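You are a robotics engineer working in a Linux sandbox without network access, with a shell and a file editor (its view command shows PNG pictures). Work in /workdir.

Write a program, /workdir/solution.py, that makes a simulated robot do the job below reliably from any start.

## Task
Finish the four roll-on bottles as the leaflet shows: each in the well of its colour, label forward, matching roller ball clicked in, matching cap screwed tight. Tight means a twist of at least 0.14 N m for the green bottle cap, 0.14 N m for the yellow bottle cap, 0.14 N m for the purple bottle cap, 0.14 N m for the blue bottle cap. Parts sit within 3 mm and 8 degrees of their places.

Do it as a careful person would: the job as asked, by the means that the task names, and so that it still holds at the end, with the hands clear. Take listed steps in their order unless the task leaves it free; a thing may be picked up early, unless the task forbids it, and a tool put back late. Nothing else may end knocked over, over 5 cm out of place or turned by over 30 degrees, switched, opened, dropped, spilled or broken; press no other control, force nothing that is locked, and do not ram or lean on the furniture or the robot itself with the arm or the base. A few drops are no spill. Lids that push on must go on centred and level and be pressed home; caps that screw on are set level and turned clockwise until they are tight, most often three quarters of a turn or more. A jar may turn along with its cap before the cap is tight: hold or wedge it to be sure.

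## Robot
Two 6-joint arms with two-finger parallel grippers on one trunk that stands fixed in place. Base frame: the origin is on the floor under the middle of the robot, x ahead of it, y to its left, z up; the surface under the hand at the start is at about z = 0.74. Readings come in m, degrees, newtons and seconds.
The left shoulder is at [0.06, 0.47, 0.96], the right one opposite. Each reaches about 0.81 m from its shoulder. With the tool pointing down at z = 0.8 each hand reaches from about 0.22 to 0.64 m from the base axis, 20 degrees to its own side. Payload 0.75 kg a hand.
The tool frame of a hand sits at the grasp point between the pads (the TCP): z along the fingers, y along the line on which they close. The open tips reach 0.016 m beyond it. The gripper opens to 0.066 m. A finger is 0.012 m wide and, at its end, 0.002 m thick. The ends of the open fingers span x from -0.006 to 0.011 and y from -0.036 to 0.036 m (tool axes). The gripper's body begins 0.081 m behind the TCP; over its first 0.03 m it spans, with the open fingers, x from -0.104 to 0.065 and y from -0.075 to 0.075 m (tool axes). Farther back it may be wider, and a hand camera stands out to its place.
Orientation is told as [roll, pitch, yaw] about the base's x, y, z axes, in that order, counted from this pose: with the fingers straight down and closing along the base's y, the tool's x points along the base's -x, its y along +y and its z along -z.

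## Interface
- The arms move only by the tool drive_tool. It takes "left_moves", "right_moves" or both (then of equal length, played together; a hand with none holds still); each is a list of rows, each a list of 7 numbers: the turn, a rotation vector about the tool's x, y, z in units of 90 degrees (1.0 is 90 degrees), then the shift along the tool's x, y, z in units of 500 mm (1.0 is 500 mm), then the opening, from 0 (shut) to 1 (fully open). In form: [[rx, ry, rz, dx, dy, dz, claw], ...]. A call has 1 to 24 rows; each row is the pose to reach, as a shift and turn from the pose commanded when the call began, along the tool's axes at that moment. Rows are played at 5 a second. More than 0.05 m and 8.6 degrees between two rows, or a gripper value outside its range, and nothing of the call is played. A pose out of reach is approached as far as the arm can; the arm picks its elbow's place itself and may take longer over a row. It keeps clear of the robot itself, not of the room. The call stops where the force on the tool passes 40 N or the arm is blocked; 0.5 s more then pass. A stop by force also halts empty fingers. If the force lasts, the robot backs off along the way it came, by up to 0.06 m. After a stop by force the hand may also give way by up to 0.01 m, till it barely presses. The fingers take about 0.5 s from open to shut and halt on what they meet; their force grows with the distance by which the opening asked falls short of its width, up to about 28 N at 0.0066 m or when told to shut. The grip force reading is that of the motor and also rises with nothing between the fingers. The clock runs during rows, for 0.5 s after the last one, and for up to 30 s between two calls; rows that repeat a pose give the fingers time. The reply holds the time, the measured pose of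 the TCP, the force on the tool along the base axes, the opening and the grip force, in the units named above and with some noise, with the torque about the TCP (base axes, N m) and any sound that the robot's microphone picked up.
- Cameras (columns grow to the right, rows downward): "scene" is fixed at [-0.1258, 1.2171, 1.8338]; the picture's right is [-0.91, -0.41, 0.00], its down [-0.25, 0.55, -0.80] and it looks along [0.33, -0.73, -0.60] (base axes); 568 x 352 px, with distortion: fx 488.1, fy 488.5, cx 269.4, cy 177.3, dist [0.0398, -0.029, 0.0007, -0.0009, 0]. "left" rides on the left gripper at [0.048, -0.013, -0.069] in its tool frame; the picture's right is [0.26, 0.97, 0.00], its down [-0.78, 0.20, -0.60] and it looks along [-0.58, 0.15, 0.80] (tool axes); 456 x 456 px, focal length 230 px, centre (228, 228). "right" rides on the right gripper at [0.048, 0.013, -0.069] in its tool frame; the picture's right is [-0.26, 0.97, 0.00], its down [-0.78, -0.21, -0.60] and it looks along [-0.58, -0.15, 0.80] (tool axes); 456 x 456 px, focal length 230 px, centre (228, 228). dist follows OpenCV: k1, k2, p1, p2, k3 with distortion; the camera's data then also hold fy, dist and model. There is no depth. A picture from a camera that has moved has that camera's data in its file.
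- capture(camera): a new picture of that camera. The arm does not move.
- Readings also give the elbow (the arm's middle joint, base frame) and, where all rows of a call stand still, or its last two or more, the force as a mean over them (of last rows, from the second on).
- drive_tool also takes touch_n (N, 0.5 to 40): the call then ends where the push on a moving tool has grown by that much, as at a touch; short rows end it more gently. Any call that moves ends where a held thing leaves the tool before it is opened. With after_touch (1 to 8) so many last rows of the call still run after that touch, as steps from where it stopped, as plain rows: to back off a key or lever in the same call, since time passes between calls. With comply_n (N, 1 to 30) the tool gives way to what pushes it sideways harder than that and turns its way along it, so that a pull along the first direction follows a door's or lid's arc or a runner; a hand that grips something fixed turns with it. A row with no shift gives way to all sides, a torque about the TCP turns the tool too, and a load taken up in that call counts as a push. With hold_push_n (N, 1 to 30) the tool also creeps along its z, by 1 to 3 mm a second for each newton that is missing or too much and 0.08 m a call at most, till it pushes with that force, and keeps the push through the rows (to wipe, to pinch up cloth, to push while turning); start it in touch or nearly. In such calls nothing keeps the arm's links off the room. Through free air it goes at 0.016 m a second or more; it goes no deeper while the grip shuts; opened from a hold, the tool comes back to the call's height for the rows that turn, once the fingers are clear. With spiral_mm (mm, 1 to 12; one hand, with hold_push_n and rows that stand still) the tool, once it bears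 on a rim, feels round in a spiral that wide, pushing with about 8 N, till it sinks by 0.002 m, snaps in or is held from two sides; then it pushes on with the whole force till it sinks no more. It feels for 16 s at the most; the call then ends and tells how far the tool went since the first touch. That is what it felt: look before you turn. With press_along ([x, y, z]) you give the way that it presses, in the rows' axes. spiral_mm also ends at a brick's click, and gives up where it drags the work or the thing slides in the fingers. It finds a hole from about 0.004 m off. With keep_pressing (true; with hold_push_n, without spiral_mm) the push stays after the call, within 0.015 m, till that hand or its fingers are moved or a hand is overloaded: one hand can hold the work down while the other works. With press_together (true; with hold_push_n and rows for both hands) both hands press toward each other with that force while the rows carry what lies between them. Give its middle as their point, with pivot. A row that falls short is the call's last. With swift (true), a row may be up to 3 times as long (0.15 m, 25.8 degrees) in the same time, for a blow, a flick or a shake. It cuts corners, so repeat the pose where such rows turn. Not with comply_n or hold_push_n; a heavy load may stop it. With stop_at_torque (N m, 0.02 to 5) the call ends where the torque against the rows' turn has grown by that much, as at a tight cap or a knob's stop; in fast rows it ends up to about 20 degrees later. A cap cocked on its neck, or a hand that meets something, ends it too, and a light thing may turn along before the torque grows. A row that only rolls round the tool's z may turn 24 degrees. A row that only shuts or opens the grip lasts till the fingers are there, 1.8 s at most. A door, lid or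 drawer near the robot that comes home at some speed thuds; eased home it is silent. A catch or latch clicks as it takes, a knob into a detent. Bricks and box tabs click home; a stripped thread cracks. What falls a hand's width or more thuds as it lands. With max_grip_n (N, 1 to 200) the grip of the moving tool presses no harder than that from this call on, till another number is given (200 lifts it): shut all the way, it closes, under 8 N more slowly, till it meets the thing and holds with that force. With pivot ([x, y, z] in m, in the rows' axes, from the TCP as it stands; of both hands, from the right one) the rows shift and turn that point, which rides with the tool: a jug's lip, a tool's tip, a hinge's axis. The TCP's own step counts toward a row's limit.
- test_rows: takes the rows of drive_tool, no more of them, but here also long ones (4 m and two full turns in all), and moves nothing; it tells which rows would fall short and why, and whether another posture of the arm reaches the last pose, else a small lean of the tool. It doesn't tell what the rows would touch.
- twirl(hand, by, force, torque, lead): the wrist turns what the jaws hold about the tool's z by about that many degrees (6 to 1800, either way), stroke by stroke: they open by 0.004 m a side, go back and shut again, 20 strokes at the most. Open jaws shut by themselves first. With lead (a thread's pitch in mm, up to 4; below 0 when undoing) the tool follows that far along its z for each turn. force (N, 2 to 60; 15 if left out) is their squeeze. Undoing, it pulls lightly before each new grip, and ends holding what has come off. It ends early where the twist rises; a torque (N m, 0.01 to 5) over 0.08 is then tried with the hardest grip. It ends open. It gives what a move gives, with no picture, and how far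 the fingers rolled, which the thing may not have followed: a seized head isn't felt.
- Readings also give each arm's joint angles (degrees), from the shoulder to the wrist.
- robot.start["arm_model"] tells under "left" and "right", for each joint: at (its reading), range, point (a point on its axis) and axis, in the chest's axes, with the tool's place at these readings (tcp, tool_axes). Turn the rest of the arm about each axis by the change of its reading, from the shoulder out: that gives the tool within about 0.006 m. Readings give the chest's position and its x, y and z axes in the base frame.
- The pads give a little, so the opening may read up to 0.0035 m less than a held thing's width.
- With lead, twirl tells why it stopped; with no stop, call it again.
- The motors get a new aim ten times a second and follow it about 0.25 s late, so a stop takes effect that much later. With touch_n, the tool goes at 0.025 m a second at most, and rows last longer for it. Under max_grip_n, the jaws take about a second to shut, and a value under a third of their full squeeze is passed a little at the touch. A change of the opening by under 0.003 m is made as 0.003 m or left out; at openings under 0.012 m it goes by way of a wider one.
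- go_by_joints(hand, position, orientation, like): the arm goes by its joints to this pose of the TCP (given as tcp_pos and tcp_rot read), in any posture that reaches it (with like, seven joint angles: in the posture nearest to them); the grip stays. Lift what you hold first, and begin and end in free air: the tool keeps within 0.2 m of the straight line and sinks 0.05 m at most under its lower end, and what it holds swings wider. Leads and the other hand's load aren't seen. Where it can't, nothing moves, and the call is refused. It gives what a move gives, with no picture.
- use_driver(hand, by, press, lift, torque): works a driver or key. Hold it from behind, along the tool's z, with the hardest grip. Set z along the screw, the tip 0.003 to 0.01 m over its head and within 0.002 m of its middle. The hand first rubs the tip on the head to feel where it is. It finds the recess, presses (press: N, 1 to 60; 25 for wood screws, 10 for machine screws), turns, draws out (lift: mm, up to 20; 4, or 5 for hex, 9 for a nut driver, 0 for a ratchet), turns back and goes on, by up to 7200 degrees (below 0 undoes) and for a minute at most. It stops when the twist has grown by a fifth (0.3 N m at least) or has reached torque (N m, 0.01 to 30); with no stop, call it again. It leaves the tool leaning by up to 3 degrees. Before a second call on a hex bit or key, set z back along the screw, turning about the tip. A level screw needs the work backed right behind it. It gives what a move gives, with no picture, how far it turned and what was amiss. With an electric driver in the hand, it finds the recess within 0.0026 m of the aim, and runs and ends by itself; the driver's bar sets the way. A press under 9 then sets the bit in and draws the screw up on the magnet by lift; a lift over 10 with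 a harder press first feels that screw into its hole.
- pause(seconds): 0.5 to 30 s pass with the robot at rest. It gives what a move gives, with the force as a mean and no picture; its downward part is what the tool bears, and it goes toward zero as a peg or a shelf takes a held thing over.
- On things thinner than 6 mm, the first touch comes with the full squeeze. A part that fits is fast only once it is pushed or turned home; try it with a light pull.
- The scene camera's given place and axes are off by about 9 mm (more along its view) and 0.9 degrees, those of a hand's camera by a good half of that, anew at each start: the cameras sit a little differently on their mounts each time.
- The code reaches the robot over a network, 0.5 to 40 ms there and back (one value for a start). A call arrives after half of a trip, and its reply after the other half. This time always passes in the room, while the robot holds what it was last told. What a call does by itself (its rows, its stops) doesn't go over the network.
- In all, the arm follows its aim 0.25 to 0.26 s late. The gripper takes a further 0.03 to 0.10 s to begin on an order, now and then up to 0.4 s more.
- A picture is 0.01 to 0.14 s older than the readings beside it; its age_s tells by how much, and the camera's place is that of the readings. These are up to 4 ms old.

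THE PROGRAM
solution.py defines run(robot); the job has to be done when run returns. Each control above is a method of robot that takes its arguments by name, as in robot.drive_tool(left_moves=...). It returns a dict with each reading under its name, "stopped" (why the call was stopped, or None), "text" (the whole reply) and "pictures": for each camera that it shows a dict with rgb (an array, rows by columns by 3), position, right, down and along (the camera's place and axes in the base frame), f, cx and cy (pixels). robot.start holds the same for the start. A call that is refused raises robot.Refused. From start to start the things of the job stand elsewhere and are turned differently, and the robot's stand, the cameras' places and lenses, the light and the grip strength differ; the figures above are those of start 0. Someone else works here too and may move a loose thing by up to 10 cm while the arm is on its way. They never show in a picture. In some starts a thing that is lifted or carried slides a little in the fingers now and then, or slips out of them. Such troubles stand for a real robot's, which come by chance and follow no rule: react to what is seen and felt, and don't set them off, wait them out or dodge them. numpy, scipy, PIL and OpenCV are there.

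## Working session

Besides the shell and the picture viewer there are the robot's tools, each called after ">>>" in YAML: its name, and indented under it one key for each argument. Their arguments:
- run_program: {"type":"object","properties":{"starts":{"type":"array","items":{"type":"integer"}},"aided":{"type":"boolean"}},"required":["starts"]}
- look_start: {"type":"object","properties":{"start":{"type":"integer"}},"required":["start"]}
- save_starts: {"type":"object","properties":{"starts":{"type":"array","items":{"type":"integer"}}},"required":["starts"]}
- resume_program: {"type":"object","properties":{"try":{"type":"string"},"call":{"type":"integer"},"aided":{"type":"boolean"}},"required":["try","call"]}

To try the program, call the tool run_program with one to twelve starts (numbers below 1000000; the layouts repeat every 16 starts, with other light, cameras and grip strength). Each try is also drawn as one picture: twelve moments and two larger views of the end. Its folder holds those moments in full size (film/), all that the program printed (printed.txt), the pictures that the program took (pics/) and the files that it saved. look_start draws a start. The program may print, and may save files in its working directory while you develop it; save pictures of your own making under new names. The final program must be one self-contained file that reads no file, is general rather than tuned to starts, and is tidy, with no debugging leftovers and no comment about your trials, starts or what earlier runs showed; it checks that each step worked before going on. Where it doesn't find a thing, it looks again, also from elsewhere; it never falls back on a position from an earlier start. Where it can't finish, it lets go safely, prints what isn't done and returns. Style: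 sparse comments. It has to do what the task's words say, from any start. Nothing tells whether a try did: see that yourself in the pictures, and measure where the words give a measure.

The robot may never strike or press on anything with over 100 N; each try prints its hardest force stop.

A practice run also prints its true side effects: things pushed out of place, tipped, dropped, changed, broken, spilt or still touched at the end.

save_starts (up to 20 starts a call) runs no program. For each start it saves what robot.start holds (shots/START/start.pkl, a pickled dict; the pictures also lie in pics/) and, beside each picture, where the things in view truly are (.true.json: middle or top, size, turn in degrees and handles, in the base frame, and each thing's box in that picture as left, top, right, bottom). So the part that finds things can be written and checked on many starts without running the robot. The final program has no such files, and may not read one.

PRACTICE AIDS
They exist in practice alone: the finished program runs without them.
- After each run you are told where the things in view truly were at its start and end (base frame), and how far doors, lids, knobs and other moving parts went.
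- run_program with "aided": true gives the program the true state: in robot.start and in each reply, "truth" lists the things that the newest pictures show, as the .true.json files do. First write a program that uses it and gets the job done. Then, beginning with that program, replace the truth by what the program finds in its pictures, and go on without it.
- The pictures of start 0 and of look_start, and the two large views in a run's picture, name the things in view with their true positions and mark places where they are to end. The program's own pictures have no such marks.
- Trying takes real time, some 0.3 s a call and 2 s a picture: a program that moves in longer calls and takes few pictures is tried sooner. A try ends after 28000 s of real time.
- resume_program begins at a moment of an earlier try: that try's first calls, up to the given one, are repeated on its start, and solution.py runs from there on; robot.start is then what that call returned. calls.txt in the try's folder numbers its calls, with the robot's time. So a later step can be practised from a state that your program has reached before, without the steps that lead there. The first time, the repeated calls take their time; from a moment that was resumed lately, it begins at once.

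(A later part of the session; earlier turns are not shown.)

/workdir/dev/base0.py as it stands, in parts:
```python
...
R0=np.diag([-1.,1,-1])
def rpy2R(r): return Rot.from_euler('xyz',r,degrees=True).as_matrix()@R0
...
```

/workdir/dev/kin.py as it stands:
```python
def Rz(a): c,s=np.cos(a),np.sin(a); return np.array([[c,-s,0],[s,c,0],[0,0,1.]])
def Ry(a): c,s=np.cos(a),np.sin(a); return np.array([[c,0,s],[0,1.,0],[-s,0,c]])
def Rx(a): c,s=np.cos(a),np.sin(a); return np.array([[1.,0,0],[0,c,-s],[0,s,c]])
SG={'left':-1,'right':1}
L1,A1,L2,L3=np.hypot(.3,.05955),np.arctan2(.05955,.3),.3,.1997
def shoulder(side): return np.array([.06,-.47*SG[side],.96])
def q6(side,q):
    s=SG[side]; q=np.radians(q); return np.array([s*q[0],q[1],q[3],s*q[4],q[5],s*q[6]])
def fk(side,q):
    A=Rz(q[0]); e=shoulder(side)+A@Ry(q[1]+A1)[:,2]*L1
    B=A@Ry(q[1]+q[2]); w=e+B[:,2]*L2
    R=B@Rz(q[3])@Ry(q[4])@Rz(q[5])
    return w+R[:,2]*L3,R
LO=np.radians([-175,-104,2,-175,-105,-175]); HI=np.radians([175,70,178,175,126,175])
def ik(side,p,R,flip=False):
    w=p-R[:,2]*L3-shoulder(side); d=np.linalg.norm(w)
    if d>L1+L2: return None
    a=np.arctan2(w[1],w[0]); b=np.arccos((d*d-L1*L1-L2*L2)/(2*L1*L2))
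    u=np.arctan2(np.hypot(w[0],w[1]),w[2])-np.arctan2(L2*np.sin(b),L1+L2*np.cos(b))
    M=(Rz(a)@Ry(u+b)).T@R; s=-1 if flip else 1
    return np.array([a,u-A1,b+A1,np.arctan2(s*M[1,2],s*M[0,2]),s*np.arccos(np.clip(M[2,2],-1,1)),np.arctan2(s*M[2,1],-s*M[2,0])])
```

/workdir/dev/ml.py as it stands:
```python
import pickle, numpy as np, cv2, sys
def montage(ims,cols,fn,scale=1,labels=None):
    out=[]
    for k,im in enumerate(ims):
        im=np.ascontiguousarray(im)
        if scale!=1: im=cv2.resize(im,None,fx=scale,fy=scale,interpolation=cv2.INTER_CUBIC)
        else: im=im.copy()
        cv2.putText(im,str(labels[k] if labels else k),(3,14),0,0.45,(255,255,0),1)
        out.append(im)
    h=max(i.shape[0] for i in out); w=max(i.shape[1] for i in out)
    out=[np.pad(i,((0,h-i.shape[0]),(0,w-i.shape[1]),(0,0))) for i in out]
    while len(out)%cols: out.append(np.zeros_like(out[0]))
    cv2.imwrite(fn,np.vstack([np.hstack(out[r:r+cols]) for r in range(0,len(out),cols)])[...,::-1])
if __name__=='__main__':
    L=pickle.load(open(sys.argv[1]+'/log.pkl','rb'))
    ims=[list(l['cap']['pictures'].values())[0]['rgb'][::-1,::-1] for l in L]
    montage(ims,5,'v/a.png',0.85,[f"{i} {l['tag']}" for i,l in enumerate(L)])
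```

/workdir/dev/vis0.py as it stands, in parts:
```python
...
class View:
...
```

View /workdir/v/a.png

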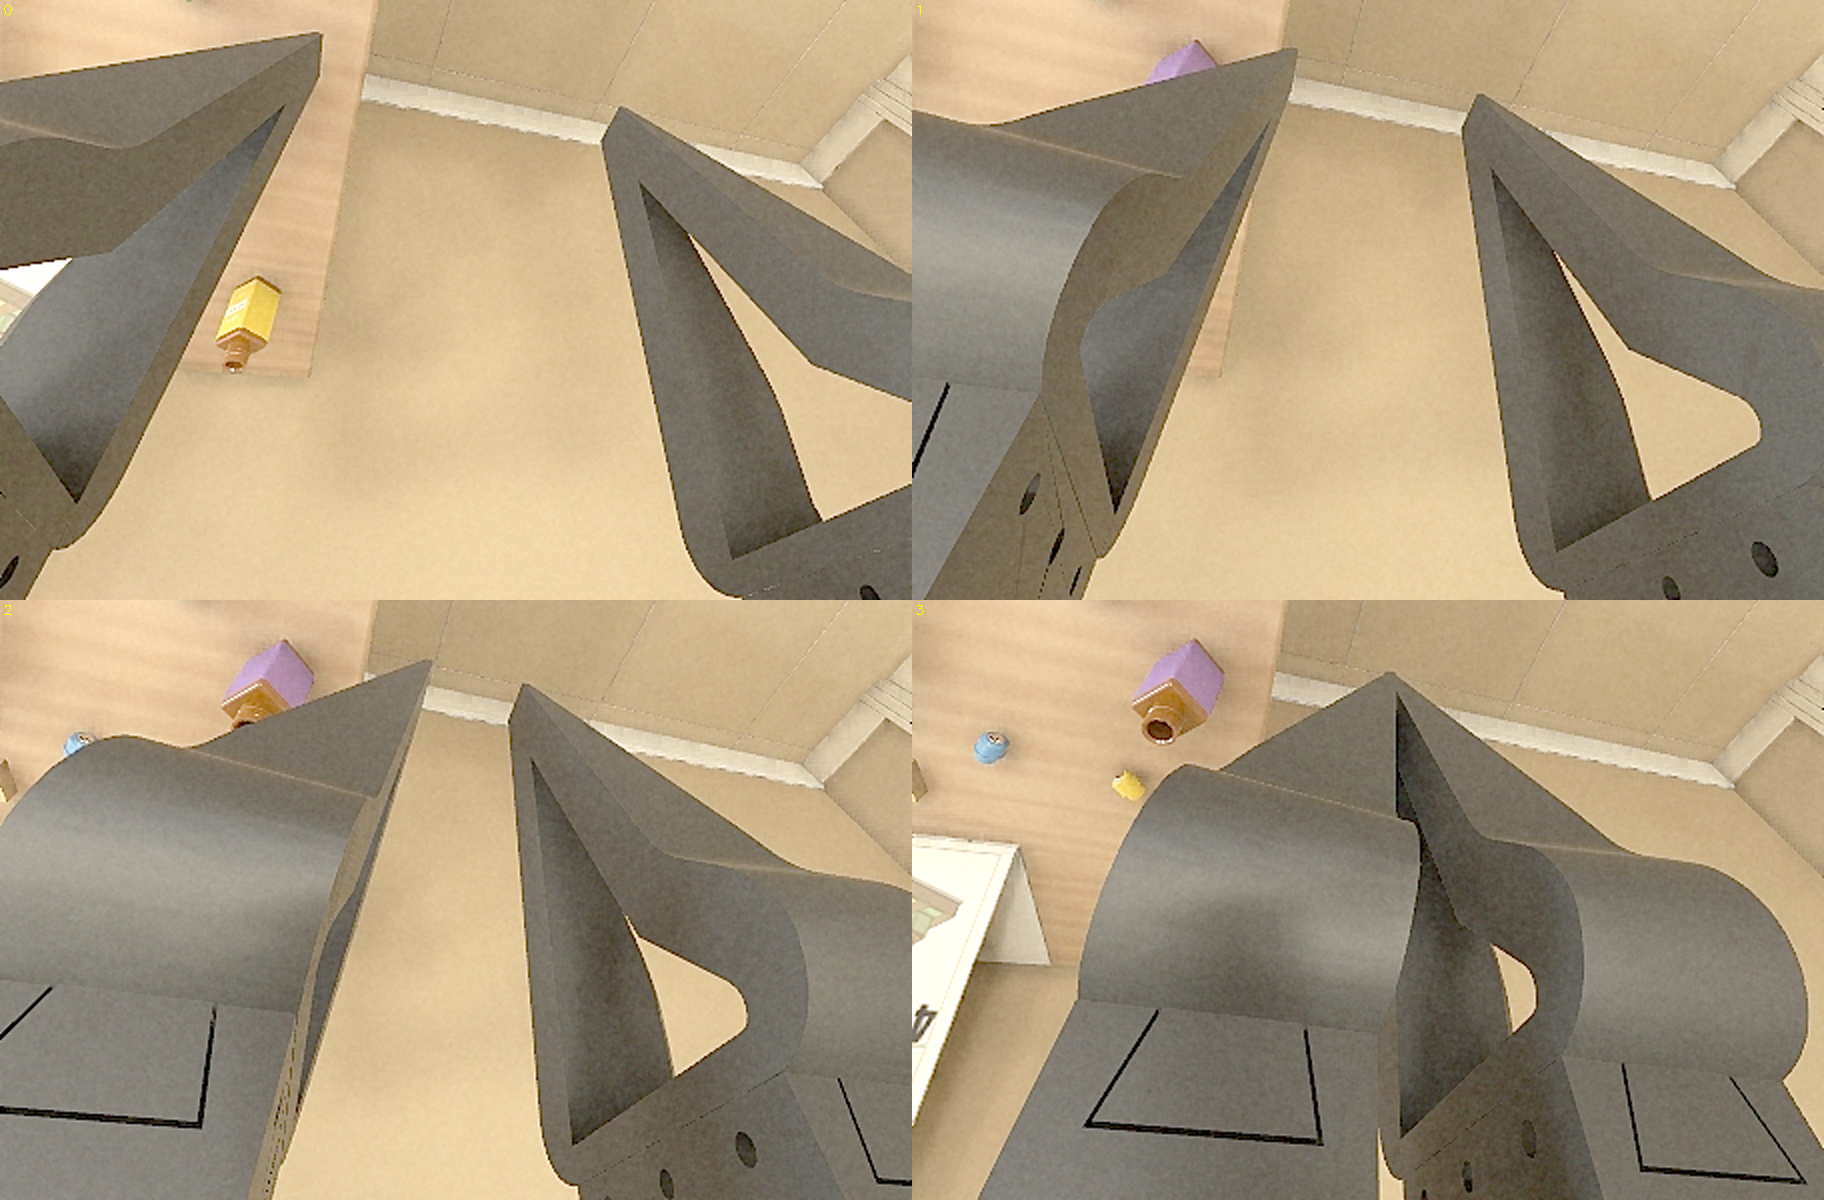

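```bash
cd /workdir; cat > dev/t5.py <<'E'
exec(open('dev/base0.py').read()); exec(open('dev/kin.py').read()); exec(open('dev/vis0.py').read())
from scipy.optimize import least_squares
np.set_printoptions(precision=1,suppress=True)
W=[.066,.04,.02,0]
P={'tipnear':([(321,33),(385,48),(432,60),(479,73)],[(619,108),(566,94),(522,84),(479,73)]),
'tipfar':([(320,75)],[(601,144),(550,129),(509,118)]),
'holeapex':([(283,104),(356,121)],[(639,182),(581,170),(532,158)]),
'holebase':([(77,502),(203,514)],[(733,558),(644,552),(573,543),(490,537)]),
'kinkin':([(130,148),(272,177),(376,196)],[(830,285),(750,271),(672,256),(575,237)]),
'kinkout':([None,(78,127),(190,146),(310,170)],[None,(863,284),(795,267),(708,251)]),
'endin':([None,(131,392),(295,412),(466,432)],[None,None,(787,470),(650,457)]),
'endout':([None,None,None,(167,400)],[None,None,None,(871,481)]),
'bulgeout':([None,None,(125,136),(275,165)],[None,None,None,(785,264)]),
'farbase':([(70,546),(190,558)],[(720,592),(630,588),(560,582),(480,575)])}
Rc=Rot.from_rotvec([-31.13,-23.92,72.49],degrees=True).as_matrix()
def res(x):
    c=np.array([.048,-.013,-.069])+x[:3]; R=Rot.from_rotvec(x[3:6]).as_matrix()@Rc; out=[x[:3]/.003*.5,x[3:6]/.005*.5]
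    for k,(n,(A,B)) in enumerate(P.items()):
        X=x[6+3*k:9+3*k]
        for sg,obs in((-1,A),(1,B)):
            for w,o in zip(W,obs):
                if o is None: continue
                Y=(np.array([X[0],sg*(X[1]+w/2),X[2]])-c)@R
                out.append(Y[:2]/Y[2]*230.4+228-(np.array(o)/2+[0,156]))
    out.append([(x[8]-.016)*1e4])
    return np.concatenate(out)
r=least_squares(res,np.r_[np.zeros(6),np.tile([0,0,-.02],len(P))])
print(r.x[:3]*1e3,np.degrees(r.x[3:6]),np.std(r.fun))
for k,n in enumerate(P): print(n,r.x[6+3*k:9+3*k]*1e3)
for i in range(16):
    S=pickle.load(open(f'shots/{i}/start.pkl','rb'))
    for s in SG:
        v=View(S['pictures'][s]); R=rpy2R(S[s+'_tcp_rot']); 
        if i<6: print(s,R.T@(v.p-S[s+'_tcp_pos'])*1e3,Rot.from_matrix(R.T@v.R).as_rotvec(degrees=True))
E
python3 dev/t5.py
```

```text
[ 0.  -2.7 -2. ] [ 0.3 -0.  -0.1] 1.558619757521278
tipnear [ 5.  -0.1 16. ]
tipfar [-3.3 -1.  13.8]
holeapex [-1.   1.6 -2.1]
holebase [-18.9   6.3 -54.8]
kinkin [ 15.9   5.5 -37.8]
kinkout [ 16.2  22.9 -36.4]
endin [ 16.4   7.1 -58.1]
endout [ 16.2  25.  -58.1]
bulgeout [ 21.4  24.6 -42.1]
farbase [-24.9   6.8 -57.1]
left [ 48.4 -12.  -69.2] [-31.1 -23.9  72.5]
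right [ 47.   13.1 -69.1] [-25.6 -33.3 100.9]
left [ 48.4 -12.3 -69. ] [-31.1 -23.9  72.4]
right [ 47.6  13.5 -68.7] [-25.7 -33.3 100.8]
left [ 47.3 -12.6 -69.2] [-31.3 -24.   72.4]
right [ 48.2  12.2 -68.9] [-25.8 -33.4 100.8]
left [ 47.2 -12.6 -69.1] [-31.3 -24.1  72.4]
right [ 47.9  11.8 -68.8] [-25.8 -33.4 100.8]
left [ 47.3 -12.7 -69.1] [-31.2 -24.   72.4]
right [ 48.   12.  -68.9] [-25.7 -33.4 100.8]
left [ 47.5 -13.4 -69.3] [-31.  -24.1  72.3]
right [ 48.5  12.6 -68.8] [-25.6 -33.6 100.7]
```

```bash
cd /workdir; cat > dev/t6.py <<'E'
exec(open('dev/base0.py').read()); exec(open('dev/kin.py').read()); exec(open('dev/vis0.py').read())
np.set_printoptions(precision=2,suppress=True,linewidth=200)
L=pickle.load(open('runs/006_start17/log.pkl','rb'))
for l in L[:20]:
    s=l['side']; r=l['r']; v=View(l['cap']['pictures'][s]); R=rpy2R(r[s+'_tcp_rot'])
    print(np.array(r[s+'_tcp_pos'])*1e3,r[s+'_tcp_rot'],r[s+'_joint angles'],v.p*1e3,Rot.from_matrix(R0@v.R).as_rotvec(degrees=True),l['cap']['pictures'][s]['age_s'])
E
python3 dev/t6.py
```

```text
[328.2 299.7 942.9] [0.8, 1.3, 0.0] [32.4, -2.2, 0.0, 115.7, 0.1, 68.1, 32.3] [ 281.7  285.7 1013.2] [-31.01 -22.47  72.94] 0.102
[328.5 300.5 942.7] [0.7, 1.2, 0.0] [32.2, -2.3, 0.0, 115.8, 0.1, 68.0, 32.2] [ 281.9  286.7 1013.2] [-31.01 -22.56  72.91] 0.092
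[328.4 300.6 942.5] [0.7, 1.2, 0.0] [32.2, -2.3, 0.0, 115.9, 0.1, 67.9, 32.2] [ 281.8  286.8 1013. ] [-31.01 -22.61  72.88] 0.115
[328.4 300.6 942.3] [0.6, 1.1, 0.0] [32.2, -2.4, 0.0, 116.0, 0.1, 67.8, 32.2] [ 281.7  286.9 1012.7] [-31.01 -22.66  72.86] 0.105
[328.3 300.7 942.7] [0.6, 1.1, 0.0] [32.2, -2.5, 0.0, 116.0, 0.1, 67.7, 32.2] [ 281.5  286.9 1012.9] [-31.   -22.72  72.84] 0.085
[328.1 300.8 942.7] [0.5, 1.1, 0.0] [32.1, -2.5, 0.0, 116.0, 0.2, 67.8, 32.0] [ 281.4  287.1 1013. ] [-30.9  -22.7   72.85] 0.085
[328.3 301.1 942.9] [0.7, 1.1, 0.1] [32.2, -2.5, 0.0, 116.0, 0.0, 67.8, 32.3] [ 281.4  287.2 1012.9] [-31.15 -22.66  72.81] 0.109
[328.1 300.9 943. ] [0.7, 1.1, 0.1] [32.2, -2.5, 0.0, 116.0, 0.1, 67.9, 32.3] [ 281.2  287.  1013. ] [-31.07 -22.62  72.78] 0.099
[328.3 300.9 943. ] [0.6, 1.1, 0.1] [32.2, -2.5, 0.0, 116.0, 0.1, 67.8, 32.2] [ 281.3  287.1 1013.1] [-31.07 -22.7   72.76] 0.088
[328.  300.7 943.1] [0.6, 1.1, 0.2] [32.2, -2.6, 0.0, 116.0, 0.2, 67.8, 32.2] [ 281.1  286.9 1013.2] [-30.97 -22.67  72.72] 0.102
[ 328.4 -299.6  943.1] [-0.7, 1.3, -0.1] [32.3, -2.2, 0.0, 115.7, 0.1, 68.0, 32.3] [ 281.7 -285.5 1012.7] [-24.1  -33.07 100.82] 0.1
[ 328.2 -299.9  943. ] [-0.7, 1.3, 0.0] [32.3, -2.3, 0.0, 115.8, 0.1, 68.0, 32.2] [ 281.5 -285.9 1012.6] [-24.08 -33.06 100.78] 0.09
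[ 328.1 -300.   943. ] [-0.7, 1.3, 0.0] [32.3, -2.3, 0.0, 115.8, 0.1, 68.0, 32.2] [ 281.4 -286.  1012.6] [-24.1  -33.06 100.78] 0.08
[ 328.1 -300.1  943. ] [-0.7, 1.3, 0.0] [32.3, -2.3, 0.0, 115.8, 0.1, 68.0, 32.2] [ 281.5 -286.1 1012.7] [-24.1  -33.07 100.77] 0.08
[ 328.  -300.1  943. ] [-0.7, 1.3, 0.0] [32.3, -2.4, 0.0, 115.8, 0.1, 68.0, 32.2] [ 281.4 -286.1 1012.7] [-24.11 -33.07 100.77] 0.104
[ 328.  -300.4  942.9] [-0.7, 1.3, 0.0] [32.3, -2.4, 0.0, 115.9, 0.1, 68.0, 32.2] [ 281.3 -286.2 1012.7] [-24.12 -33.07 100.77] 0.094
[ 327.9 -300.5  943. ] [-0.7, 1.3, 0.0] [32.3, -2.4, 0.0, 115.9, 0.1, 68.0, 32.2] [ 281.2 -286.3 1012.7] [-24.13 -33.08 100.77] 0.084
[ 327.8 -300.5  943. ] [-0.7, 1.2, 0.0] [32.3, -2.4, 0.0, 115.9, 0.1, 68.0, 32.2] [ 281.2 -286.3 1012.7] [-24.14 -33.09 100.77] 0.107
[ 327.8 -300.6  943. ] [-0.7, 1.2, 0.0] [32.3, -2.4, 0.0, 115.9, 0.1, 67.9, 32.2] [ 281.1 -286.4 1012.7] [-24.15 -33.09 100.77] 0.097
[ 327.7 -300.7  943. ] [-0.7, 1.2, 0.0] [32.3, -2.5, 0.0, 116.0, 0.1, 67.9, 32.2] [ 281.  -286.5 1012.7] [-24.16 -33.09 100.77] 0.087
```

```bash
cd /workdir; cat > dev/vis0.py <<'E'
COLOURS=('green','yellow','purple','blue')
WOOD=np.array([.32,-.46])
def ramp(x,a,b): return np.clip((x-a)/(b-a),0,1)
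def pose(R=None,p=(0,0,0)):
    T=np.eye(4); T[:3,3]=p
    if R is not None: T[:3,:3]=R
    return T
def inv(T): return pose(T[:3,:3].T,-T[:3,:3].T@T[:3,3])
def apply(T,X): return X@T[:3,:3].T+T[:3,3]
def turn(w): return cv2.Rodrigues(np.asarray(w,float))[0]
def twist(x): return pose(turn(x[3:6]),x[:3])
def untwist(T): return np.r_[T[:3,3],Rot.from_matrix(T[:3,:3]).as_rotvec()]
class View:
    def __init__(s,pic):
        s.rgb=np.asarray(pic['rgb'],np.float32); s.f=pic['f']; s.c=np.array([pic['cx'],pic['cy']])-.5
        s.told=pose(Rot.from_matrix(np.column_stack([pic['right'],pic['down'],pic['along']])).as_matrix(),pic['position'])
        im=cv2.GaussianBlur(s.rgb,(0,0),.7); lg=np.log(im+4)
        u,v=lg[...,0]-lg[...,1],lg[...,2]-lg[...,1]; s.val=im.max(2)
        ref=WOOD.copy()
        m=(abs(u-ref[0]-.03)<.15)&(abs(v-ref[1])<.25)&(s.val>60)
        if m.mean()>.05: ref=np.array([np.median(u[m]),np.median(v[m])])
        s.ref=ref; cast=np.clip(ref-WOOD,-.1,.1)*.7
        s.u,s.v=u-cast[0],v-cast[1]; s.maps={}
    def score(s,name):
        if name not in s.maps:
            u,v=s.u,s.v; lit=ramp(s.val,14,30)
            if name=='green': m=np.minimum(ramp(u,.12,-.12),ramp(v-u*.3,-.15,-.35))*lit
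            elif name=='blue': m=np.minimum(ramp(u,.04,-.16),ramp(v,-.3,-.1))*ramp(s.val,25,45)
            elif name=='purple': m=np.minimum(ramp(u,.02,.14),ramp(v-.6*np.maximum(u-.42,0),-.12,.16))*ramp(s.val,25,45)
            elif name=='yellow': m=np.minimum(ramp(v+.9*(u-.28),-.62,-.92),np.minimum(ramp(u,.56,.44),ramp(u,-.02,.10)))*ramp(s.val,35,60)
            elif name=='amber': m=np.minimum(ramp(v,-.7,-1.0),ramp(u,.42,.54))*lit
            elif name=='dark': m=-np.log(s.val+10)*.8
            s.maps[name]=m.astype(np.float32)
        return s.maps[name]
    def project(s,Y): return Y[...,:2]/np.maximum(Y[...,2:],1e-3)*s.f+s.c
    def ray(s,uv):
        d=np.concatenate([(np.asarray(uv)-s.c)/s.f,np.ones(np.shape(uv)[:-1]+(1,))],-1)
        return d/np.linalg.norm(d,axis=-1,keepdims=True)
def sample(img,uv):
    uv=uv.astype(np.float32)
    return cv2.remap(img,uv[...,0],uv[...,1],cv2.INTER_LINEAR,borderMode=cv2.BORDER_REPLICATE)
def hull(view,X):
    uv=view.project(X); k=cv2.convexHull(uv.astype(np.float32),returnPoints=False)[:,0]
    uv=uv[k]; e=np.roll(uv,-1,0)-uv; l=np.linalg.norm(e,axis=1)+1e-9
    return k,uv,np.column_stack([e[:,1],-e[:,0]])/l[:,None],l
def inside(h,uv,margin=0.):
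    return ((uv@h[2].T-(h[1]*h[2]).sum(1))<margin).all(1)
def outline(view,shapes,covers=(),step=2.,corner=1.2):
    """Samples on the border of a union of convex shapes: two vertex numbers, a weight and the outward normal"""
    first=np.cumsum([0]+[len(X) for X in shapes])
    hs=[(hull(view,X),X,i) for X,i in zip(shapes,first) if X[:,2].min()>.01]
    cs=[hull(view,X) for X in covers if X[:,2].min()>.002]
    out=[np.zeros((0,5))]
    for h,X,i in hs:
        v,uv,n,l=h; cum=np.r_[0,np.cumsum(l)]
        if len(v)<3 or not 8<cum[-1]<4000: continue
        t=np.arange(step/2,cum[-1],step); k=np.searchsorted(cum,t)-1; a=t-cum[k]
        sharp=(n*np.roll(n,1,0)).sum(1)<.8
        ok=~((sharp[k]&(a<corner))|(np.roll(sharp,-1)[k]&(l[k]-a<corner)))
        a=a/l[k]; v0,v1=v[k],np.roll(v,-1)[k]; q=uv[k]*(1-a[:,None])+np.roll(uv,-1,0)[k]*a[:,None]
        a=a*X[v0,2]/(a*X[v0,2]+(1-a)*X[v1,2])
        ok&=((q>3)&(q<np.array(view.rgb.shape[1::-1])-4)).all(1)
        for o,_,_ in hs:
            if o is not h and len(o[0])>2: ok&=~inside(o,q+n[k]*.6,.3)
        for o in cs: ok&=~inside(o,q,2.5)
        out.append(np.column_stack([v0+i,v1+i,a,n[k]])[ok])
    out=np.vstack(out)
    return out[:,0].astype(int),out[:,1].astype(int),out[:,2:3],out[:,3:]
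def spots(view,shapes,o):
    V=np.vstack(shapes); return view.project(V[o[0]]*(1-o[2])+V[o[1]]*o[2])
def find_edges(view,name,uv,n,reach):
    """offset along n at which the colour ends, and how clear that edge is"""
    m=int(reach*2); t=np.arange(-m-6,m+7)*.5
    pts=uv[:,None]+t[None,:,None]*n[:,None]
    c=np.cumsum(sample(view.score(name),pts),1); i=np.arange(6,2*m+7)
    fall=((c[:,i-1]-c[:,i-5])-(c[:,i+4]-c[:,i]))/4
    k=np.argmax(fall*(1-.35*(t[i]/max(reach,1))**2),1); r=np.arange(len(uv))
    w=fall[r,k]; t0=t[i][k]
    f=np.arange(-12,13)*.25
    for _ in range(2):
        prof=sample(view.rgb,uv[:,None]+(t0[:,None]+f)[...,None]*n[:,None])
        d=prof[:,2:6].mean(1)-prof[:,-6:-2].mean(1); size=np.linalg.norm(d,axis=1)
        a=np.einsum('ntc,nc->nt',prof,d); g=np.maximum(a[:,:-2]-a[:,2:],0)[:,3:-3]**2
        t0=t0+(g*f[4:-4]).sum(1)/(g.sum(1)+1e-9)
    return t0,ramp(w,.2,.5)*ramp(size,6,25)
def fit(build,x0,sigma,reaches=(8,5,3,2,2),mean=None,step=2.):
    """Gauss-Newton fit of projected outlines to colour edges. build(x) lists (view, colour, shapes, covers)."""
    x=np.array(x0,float); sigma=np.asarray(sigma,float); mean=x.copy() if mean is None else mean
    for reach in reaches:
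        parts=build(x); use=[]
        for k,(view,name,shapes,covers) in enumerate(parts):
            o=outline(view,shapes,covers,step) if len(shapes) else [()]
            if len(o[0]):
                uv=spots(view,shapes,o); use.append((k,o,uv,*find_edges(view,name,uv,o[3],reach)))
        if not use: return x,dict(seen=0,good=0.,rms=9.,cov=np.diag(sigma**2),n=0)
        def moved(parts): return np.concatenate([((spots(parts[k][0],parts[k][2],o)-uv)*o[3]).sum(1) for k,o,uv,_,_ in use])
        d=np.concatenate([u[3] for u in use]); w0=np.concatenate([u[4] for u in use])
        J=np.column_stack([moved(build(x+e*1e-5))/1e-5 for e in np.eye(len(x))])
        dx=np.zeros(len(x)); scale=max(.5,reach*.3)
        for _ in range(6):
            w=w0/(1+((d-J@dx)/scale)**2)**(2 if reach<=3 else 1)/(.7*scale*2)**2*step/2
            H=J.T@(J*w[:,None])+np.diag(sigma**-2)
            dx=np.linalg.solve(H,J.T@(w*d)+(mean-x)/sigma**2)
        x=x+dx
    e=d-J@dx; good=w0*(abs(e)<1.)
    return x,dict(seen=good.sum()*step,good=good.mean(),rms=np.sqrt((good*e*e).sum()/(good.sum()+1e-9)),cov=np.linalg.inv(H),n=len(e),J=J,w=w,e=e)
def ring(r,z,n=32):
    a=np.arange(n)*2*np.pi/n; return np.column_stack([r*np.cos(a),r*np.sin(a),np.full(n,z)])
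def lathe(*profile): return np.vstack([ring(r,z) for r,z in profile])
def box(x,y,z): return np.array([[a,b,c] for a in x for b in y for c in z],float)
def draw(view,shapes,col=(255,0,0),im=None,k=3):
    if im is None: im=cv2.resize(view.rgb.astype('u1'),None,fx=k,fy=k,interpolation=cv2.INTER_CUBIC)
    for X in shapes:
        if X[:,2].min()>.002:
            cv2.polylines(im,[np.round(((hull(view,X)[1]+.5)*k-.5)*16).astype(np.int32)],True,col,1,cv2.LINE_AA,4)
    return im
E
cat > dev/t7.py <<'E'
exec(open('dev/base0.py').read()); exec(open('dev/kin.py').read()); exec(open('dev/vis0.py').read())
import sys; sys.path.insert(0,'dev')
from ml import montage
np.set_printoptions(precision=2,suppress=True,linewidth=200)
MOUNT={'left':pose(Rot.from_rotvec([-31.15,-23.98,72.42],degrees=True).as_matrix(),[.0478,-.0127,-.069]),'right':pose(Rot.from_rotvec([-25.7,-33.37,100.8],degrees=True).as_matrix(),[.0478,.0127,-.069])}
F0=np.array([[5,-.1,16],[5,1,16],[-3.3,-.5,13.8],[16.1,22.9,-36.4],[-24.9,6.8,-57.1],[16,5.5,-37.8],[-3.3,1,13.8]])*1e-3
BASE=box([-.03,.023],[.003,.028],[-.034,-.06]); BASE=BASE[:, :]
def fing(F,w,sg): return (F+[0,w/2,0])*[1,sg,1]
def parts(items,M,F):
    out=[]
    for v,w in items:
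        T=inv(M)
        for sg in(-1,1):
            cov=[apply(T,fing(np.array([[16,4,-32],[23,4,-42],[23,28,-42],[16,25,-32],[16,4,-62],[16,28,-62],[-26,6,-53],[-26,6,-62],[-26,26,-62],[20,4,-52],[20,28,-52]])*1e-3,w,sg))]
            out.append((v,'dark',[apply(T,fing(F,w,sg))],cov))
    return out
def coarse(items,M,F):
    g=np.arange(-10,10.1,1.5)*1e-3; G=np.stack(np.meshgrid(g,g,g),-1).reshape(-1,3); tot=0
    for v,_,sh,cov in parts(items,M,F):
        o=outline(v,sh,cov,5); V=np.vstack(sh); X=V[o[0]]*(1-o[2])+V[o[1]]*o[2]
        uv=v.project(X[None]-G[:,None]); m=cv2.GaussianBlur(v.score('dark'),(0,0),1.5)
        tot=tot+np.clip(sample(m,uv-2.5*o[3])-sample(m,uv+2.5*o[3]),-.1,.4).sum(1)
    return G[np.argmax(tot)]
sets=[]
for i in range(16):
    S=pickle.load(open(f'shots/{i}/start.pkl','rb'))
    for s in SG: sets.append((s,[(View(S['pictures'][s]),S[s+'_gripper_width'])]))
for r in('006_start17','006_start20'):
    L=pickle.load(open(f'runs/{r}/log.pkl','rb'))
    for s in SG: sets.append((s,[(View(l['cap']['pictures'][s]),l['r'][s+'_gripper_width']) for l in L if l['side']==s and l['tag'][0]=='g'][:5]))
F=F0.copy(); xs=[np.r_[coarse(it,MOUNT[s],F),0,0,0] for s,it in sets]
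sig=np.r_[[.003]*3,[.006]*3]
for rep in range(6):
    Hs=np.eye(F.size)/.003**2; gs=(F0-F).ravel()/.003**2; infos=[]
    for k,(s,it) in enumerate(sets):
        xs[k],info=fit(lambda x:parts(it,MOUNT[s]@twist(x),F),xs[k],sig,(5,3,2) if rep==0 else (2,),np.zeros(6),3.); infos.append(info)
        y,i2=fit(lambda x:parts(it,MOUNT[s]@twist(x[:6]),x[6:].reshape(-1,3)),np.r_[xs[k],F.ravel()],np.r_[sig,[1e-7]*F.size],(2,),np.r_[np.zeros(6),F.ravel()],3.)
        J,w,e=i2['J'],i2['w'],i2['e']; A=J[:,:6]; B=J[:,6:]
        Haa=A.T@(A*w[:,None])+np.diag(sig**-2); Hab=A.T@(B*w[:,None])
        Hs+=B.T@(B*w[:,None])-Hab.T@np.linalg.solve(Haa,Hab); gs+=B.T@(w*e)
    Hs[2,2]+=1e10; gs[2]+=(0.016-F[0,2])*1e10
    F=F+np.linalg.solve(Hs,gs).reshape(-1,3)
    print(np.mean([i['good'] for i in infos]),np.mean([i['rms'] for i in infos]))
print(F*1e3)
X=np.array([np.r_[MOUNT[s][:3,:3]@x[:3]*1e3,np.degrees(MOUNT[s][:3,:3]@x[3:])] for (s,_),x in zip(sets,xs)])
print(X.mean(0),X.std(0)); print(X[-4:]); print([round(i['good'],2) for i in infos]); print(np.sqrt(np.diag(infos[-1]['cov']))*1e3,np.sqrt(np.diag(infos[0]['cov']))*1e3)
ims=[]
for k in(0,3,9,32,33,35):
    s,it=sets[k]; it=it[-1:]; P=parts(it,MOUNT[s]@twist(xs[k]),F); im=draw(it[0][0],[p[2][0] for p in P],k=1.4); draw(it[0][0],[p[3][0] for p in P],(0,255,255),im,k=1.4); ims.append(im)
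montage(ims,3,'v/a.png')
E
time python3 dev/t7.py
```

```text
0.5328995 0.3783503528409797
0.4295415 0.18854814563838343
0.5170543 0.17451265455229048
0.53940505 0.17353880249539683
0.56977326 0.17497842205609826
0.5823519 0.1808727310483221
[[  5.68   0.06  16.  ]
 [  7.73   0.59  22.49]
 [ -0.4   -0.14  20.46]
 [ 19.42  25.31 -34.65]
 [-27.92   7.52 -55.93]
 [ 16.     5.5  -37.8 ]
 [ -2.69   0.43  13.9 ]]
[-0.21 -0.88 -0.48  0.13 -0.02  0.  ] [4.86 3.25 2.59 0.24 0.27 0.23]
[[ 4.66 -3.75 -1.19  0.18  0.06 -0.05]
 [ 2.96  1.49 -3.27 -0.08 -0.1   0.33]
 [ 5.41 -1.67  1.62 -0.46  0.03 -0.21]
 [-1.87 -1.25  0.09  0.69  0.29  0.01]]
[np.float32(0.45), np.float32(0.48), np.float32(0.52), np.float32(0.39), np.float32(0.5), np.float32(0.47), np.float32(0.48), np.float32(0.79), np.float32(0.53), np.float32(0.81), np.float32(0.53), np.float32(0.42), np.float32(0.51), np.float32(0.55), np.float32(0.46), np.float32(0.47), np.float32(0.8), np.float32(0.78), np.float32(0.51), np.float32(0.78), np.float32(0.46), np.float32(0.69), np.float32(0.44), np.float32(0.79), np.float32(0.78), np.float32(0.46), np.float32(0.49), np.float32(0.45), np.float32(0.72), np.float32(0.45), np.float32(0.49), np.float32(0.59), np.float32(0.88), np.float32(0.72), np.float32(0.65), np.float32(0.69)]
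[0.07 0.05 0.07 0.65 0.86 0.35] [0.59 0.49 0.47 2.86 5.03 3.28]
real	0m7.542s
user	0m6.831s
sys	0m0.955s
```

View /workdir/v/a.png

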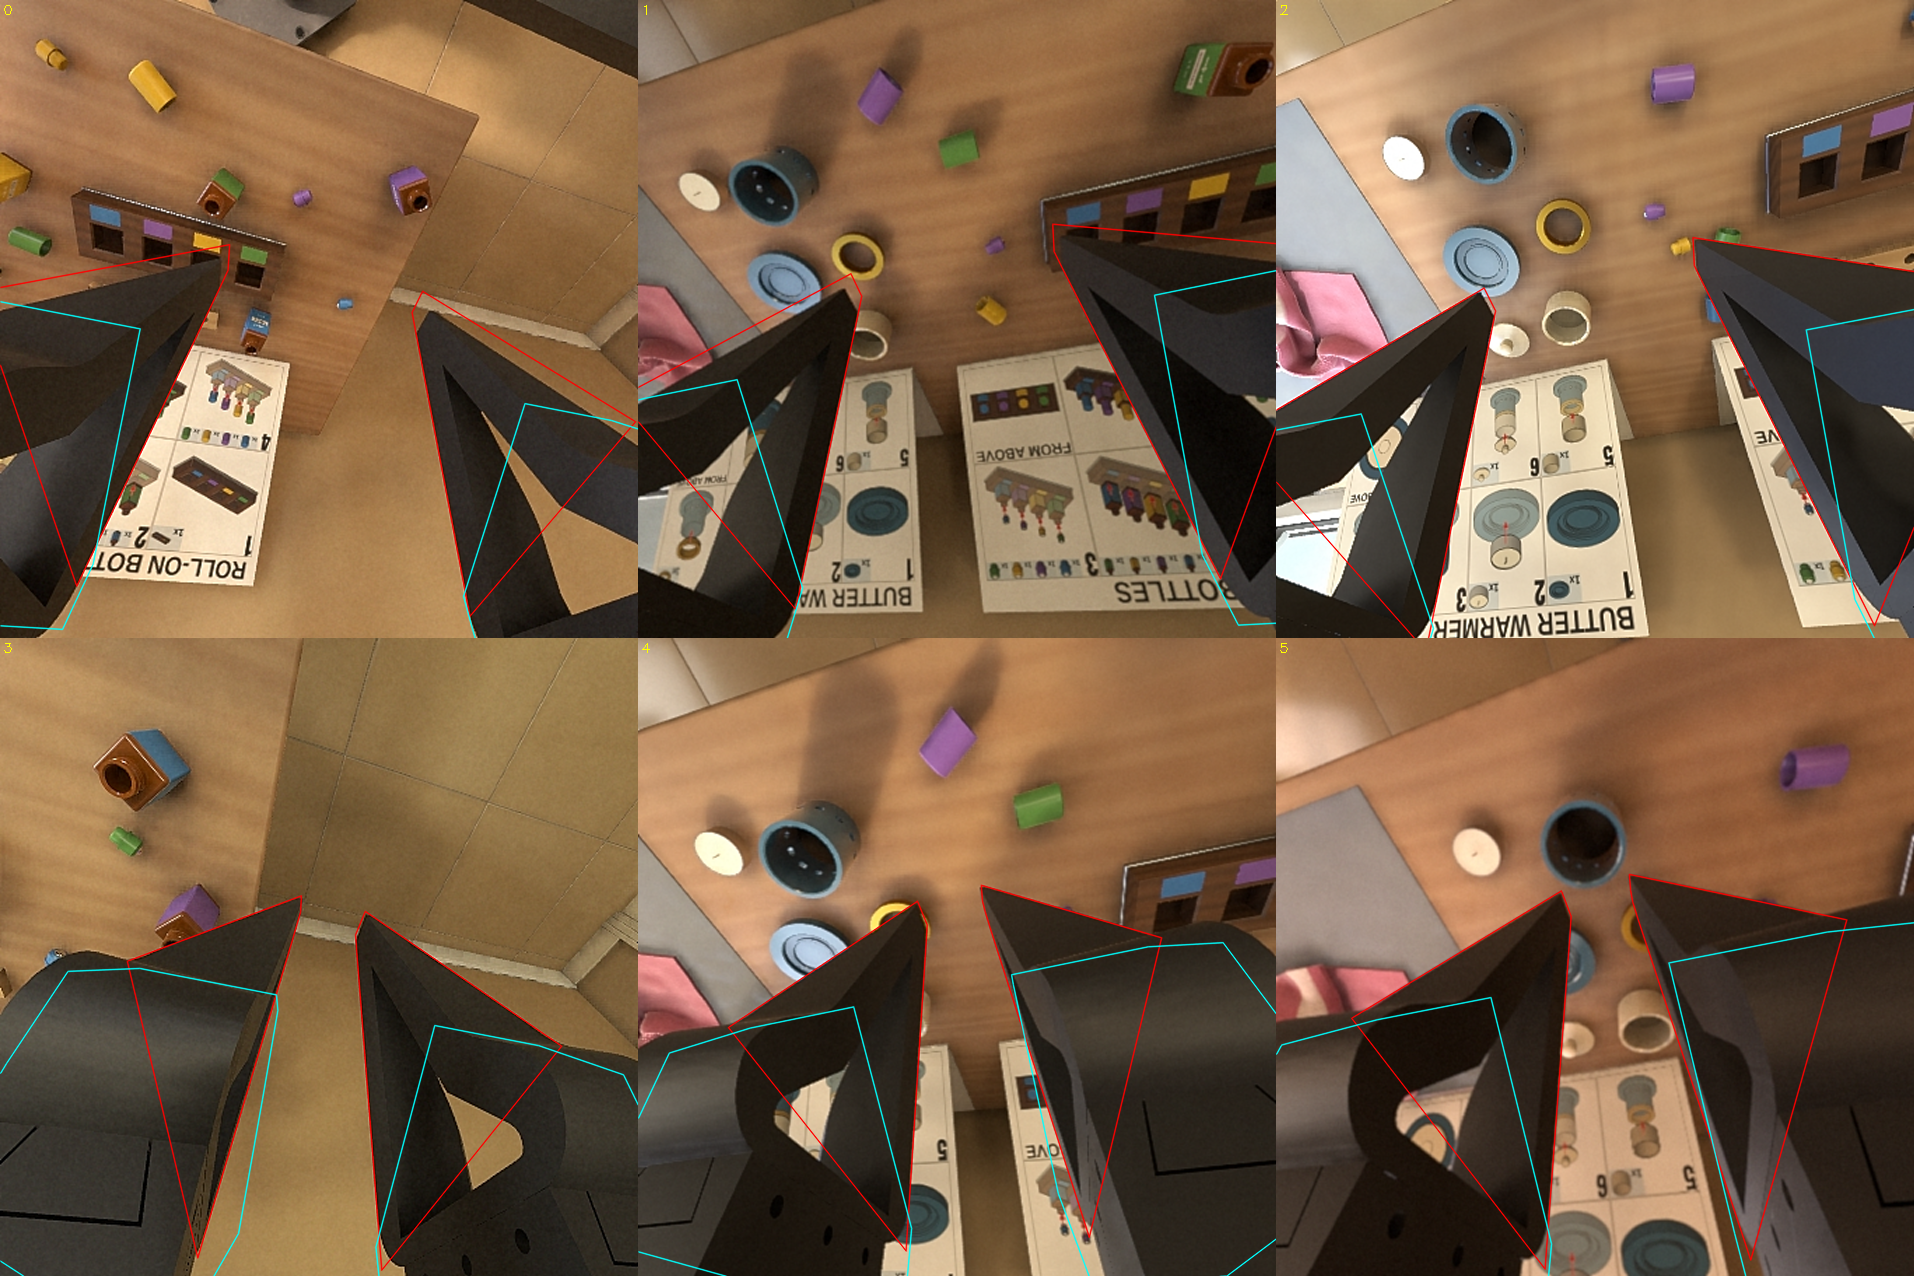

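```bash
cd /workdir; python3 - <<'E'
s=open('dev/t7.py').read()
a=s.index("F=F0.copy()"); b=s.index("print(F*1e3)")
s=s[:a]+'''F0[:,0]+=.002
F=F0.copy(); xs=[None]*len(sets)
sig=np.r_[[.004]*3,[.005]*3]
for rep in range(10):
    pw=np.tile([1/.002**2,1/.002**2,1/.0002**2],len(F))
    Hs=np.diag(pw); gs=(F0-F).ravel()*pw; infos=[]
    for k,(s,it) in enumerate(sets):
        if rep in(0,3,6): xs[k]=np.r_[coarse(it,MOUNT[s],F),0,0,0]
        xs[k],info=fit(lambda x:parts(it,MOUNT[s]@twist(x),F),xs[k],sig,(6,4,3,2) if rep in(0,3,6) else (3,2,),np.zeros(6),3.); infos.append(info)
        if rep<3 and len(it)==1: continue
        y,i2=fit(lambda x:parts(it,MOUNT[s]@twist(x[:6]),x[6:].reshape(-1,3)),np.r_[xs[k],F.ravel()],np.r_[sig,[1e-7]*F.size],(3,),np.r_[np.zeros(6),F.ravel()],3.)
        J,w,e=i2['J'],i2['w'],i2['e']; A=J[:,:6]; B=J[:,6:]
        Haa=A.T@(A*w[:,None])+np.diag(sig**-2); Hab=A.T@(B*w[:,None])
        Hs+=B.T@(B*w[:,None])-Hab.T@np.linalg.solve(Haa,Hab); gs+=B.T@(w*e)
    F=F+np.linalg.solve(Hs,gs).reshape(-1,3)
    print(np.mean([i['good'] for i in infos]),np.mean([i['rms'] for i in infos]))
'''+s[b:]
s=s.replace("g=np.arange(-10,10.1,1.5)","g=np.arange(-13.5,13.6,1.5)").replace("[round(i['good'],2) for","[round(float(i['good']),2) for")
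open('dev/t7.py','w').write(s)
E
time python3 dev/t7.py
```

```text
0.5335895 0.3785652367583384
0.76586217 0.21990864231205254
0.79053456 0.19148593516589257
0.80917 0.18753605044118588
0.81400615 0.17863084654252423
0.8137357 0.1736378043134719
0.8142508 0.17355927024489645
0.81440526 0.17251589194299705
0.8141606 0.17301249634293836
0.8144954 0.17277710268180985
[[  8.09   0.3   15.56]
 [  7.9    1.93  15.97]
 [ -1.49  -0.01  14.31]
 [ 18.69  24.43 -36.39]
 [-27.33   7.26 -57.08]
 [ 18.     5.5  -37.8 ]
 [ -1.3    1.    13.8 ]]
[ 0.22 -0.79 -0.79  0.11 -0.01 -0.04] [4.65 3.14 5.54 0.24 0.28 0.32]
[[ 4.31 -3.71 -5.04  0.22  0.09 -0.04]
 [ 2.62  1.46 -7.09 -0.11 -0.08  0.32]
 [ 5.07 -1.63 -2.25 -0.43  0.06 -0.2 ]
 [-2.19 -1.28 -3.7   0.68  0.28 -0.01]]
[0.86, 0.72, 0.84, 0.72, 0.87, 0.75, 0.91, 0.85, 0.83, 0.85, 0.78, 0.71, 0.92, 0.85, 0.78, 0.87, 0.85, 0.8, 0.83, 0.82, 0.79, 0.72, 0.8, 0.85, 0.83, 0.76, 0.89, 0.77, 0.75, 0.82, 0.89, 0.88, 0.91, 0.77, 0.73, 0.74]
[0.08 0.05 0.07 0.68 0.89 0.33] [0.21 0.14 0.13 1.75 2.11 0.8 ]
real	0m27.399s
user	0m27.238s
sys	0m1.899s
```

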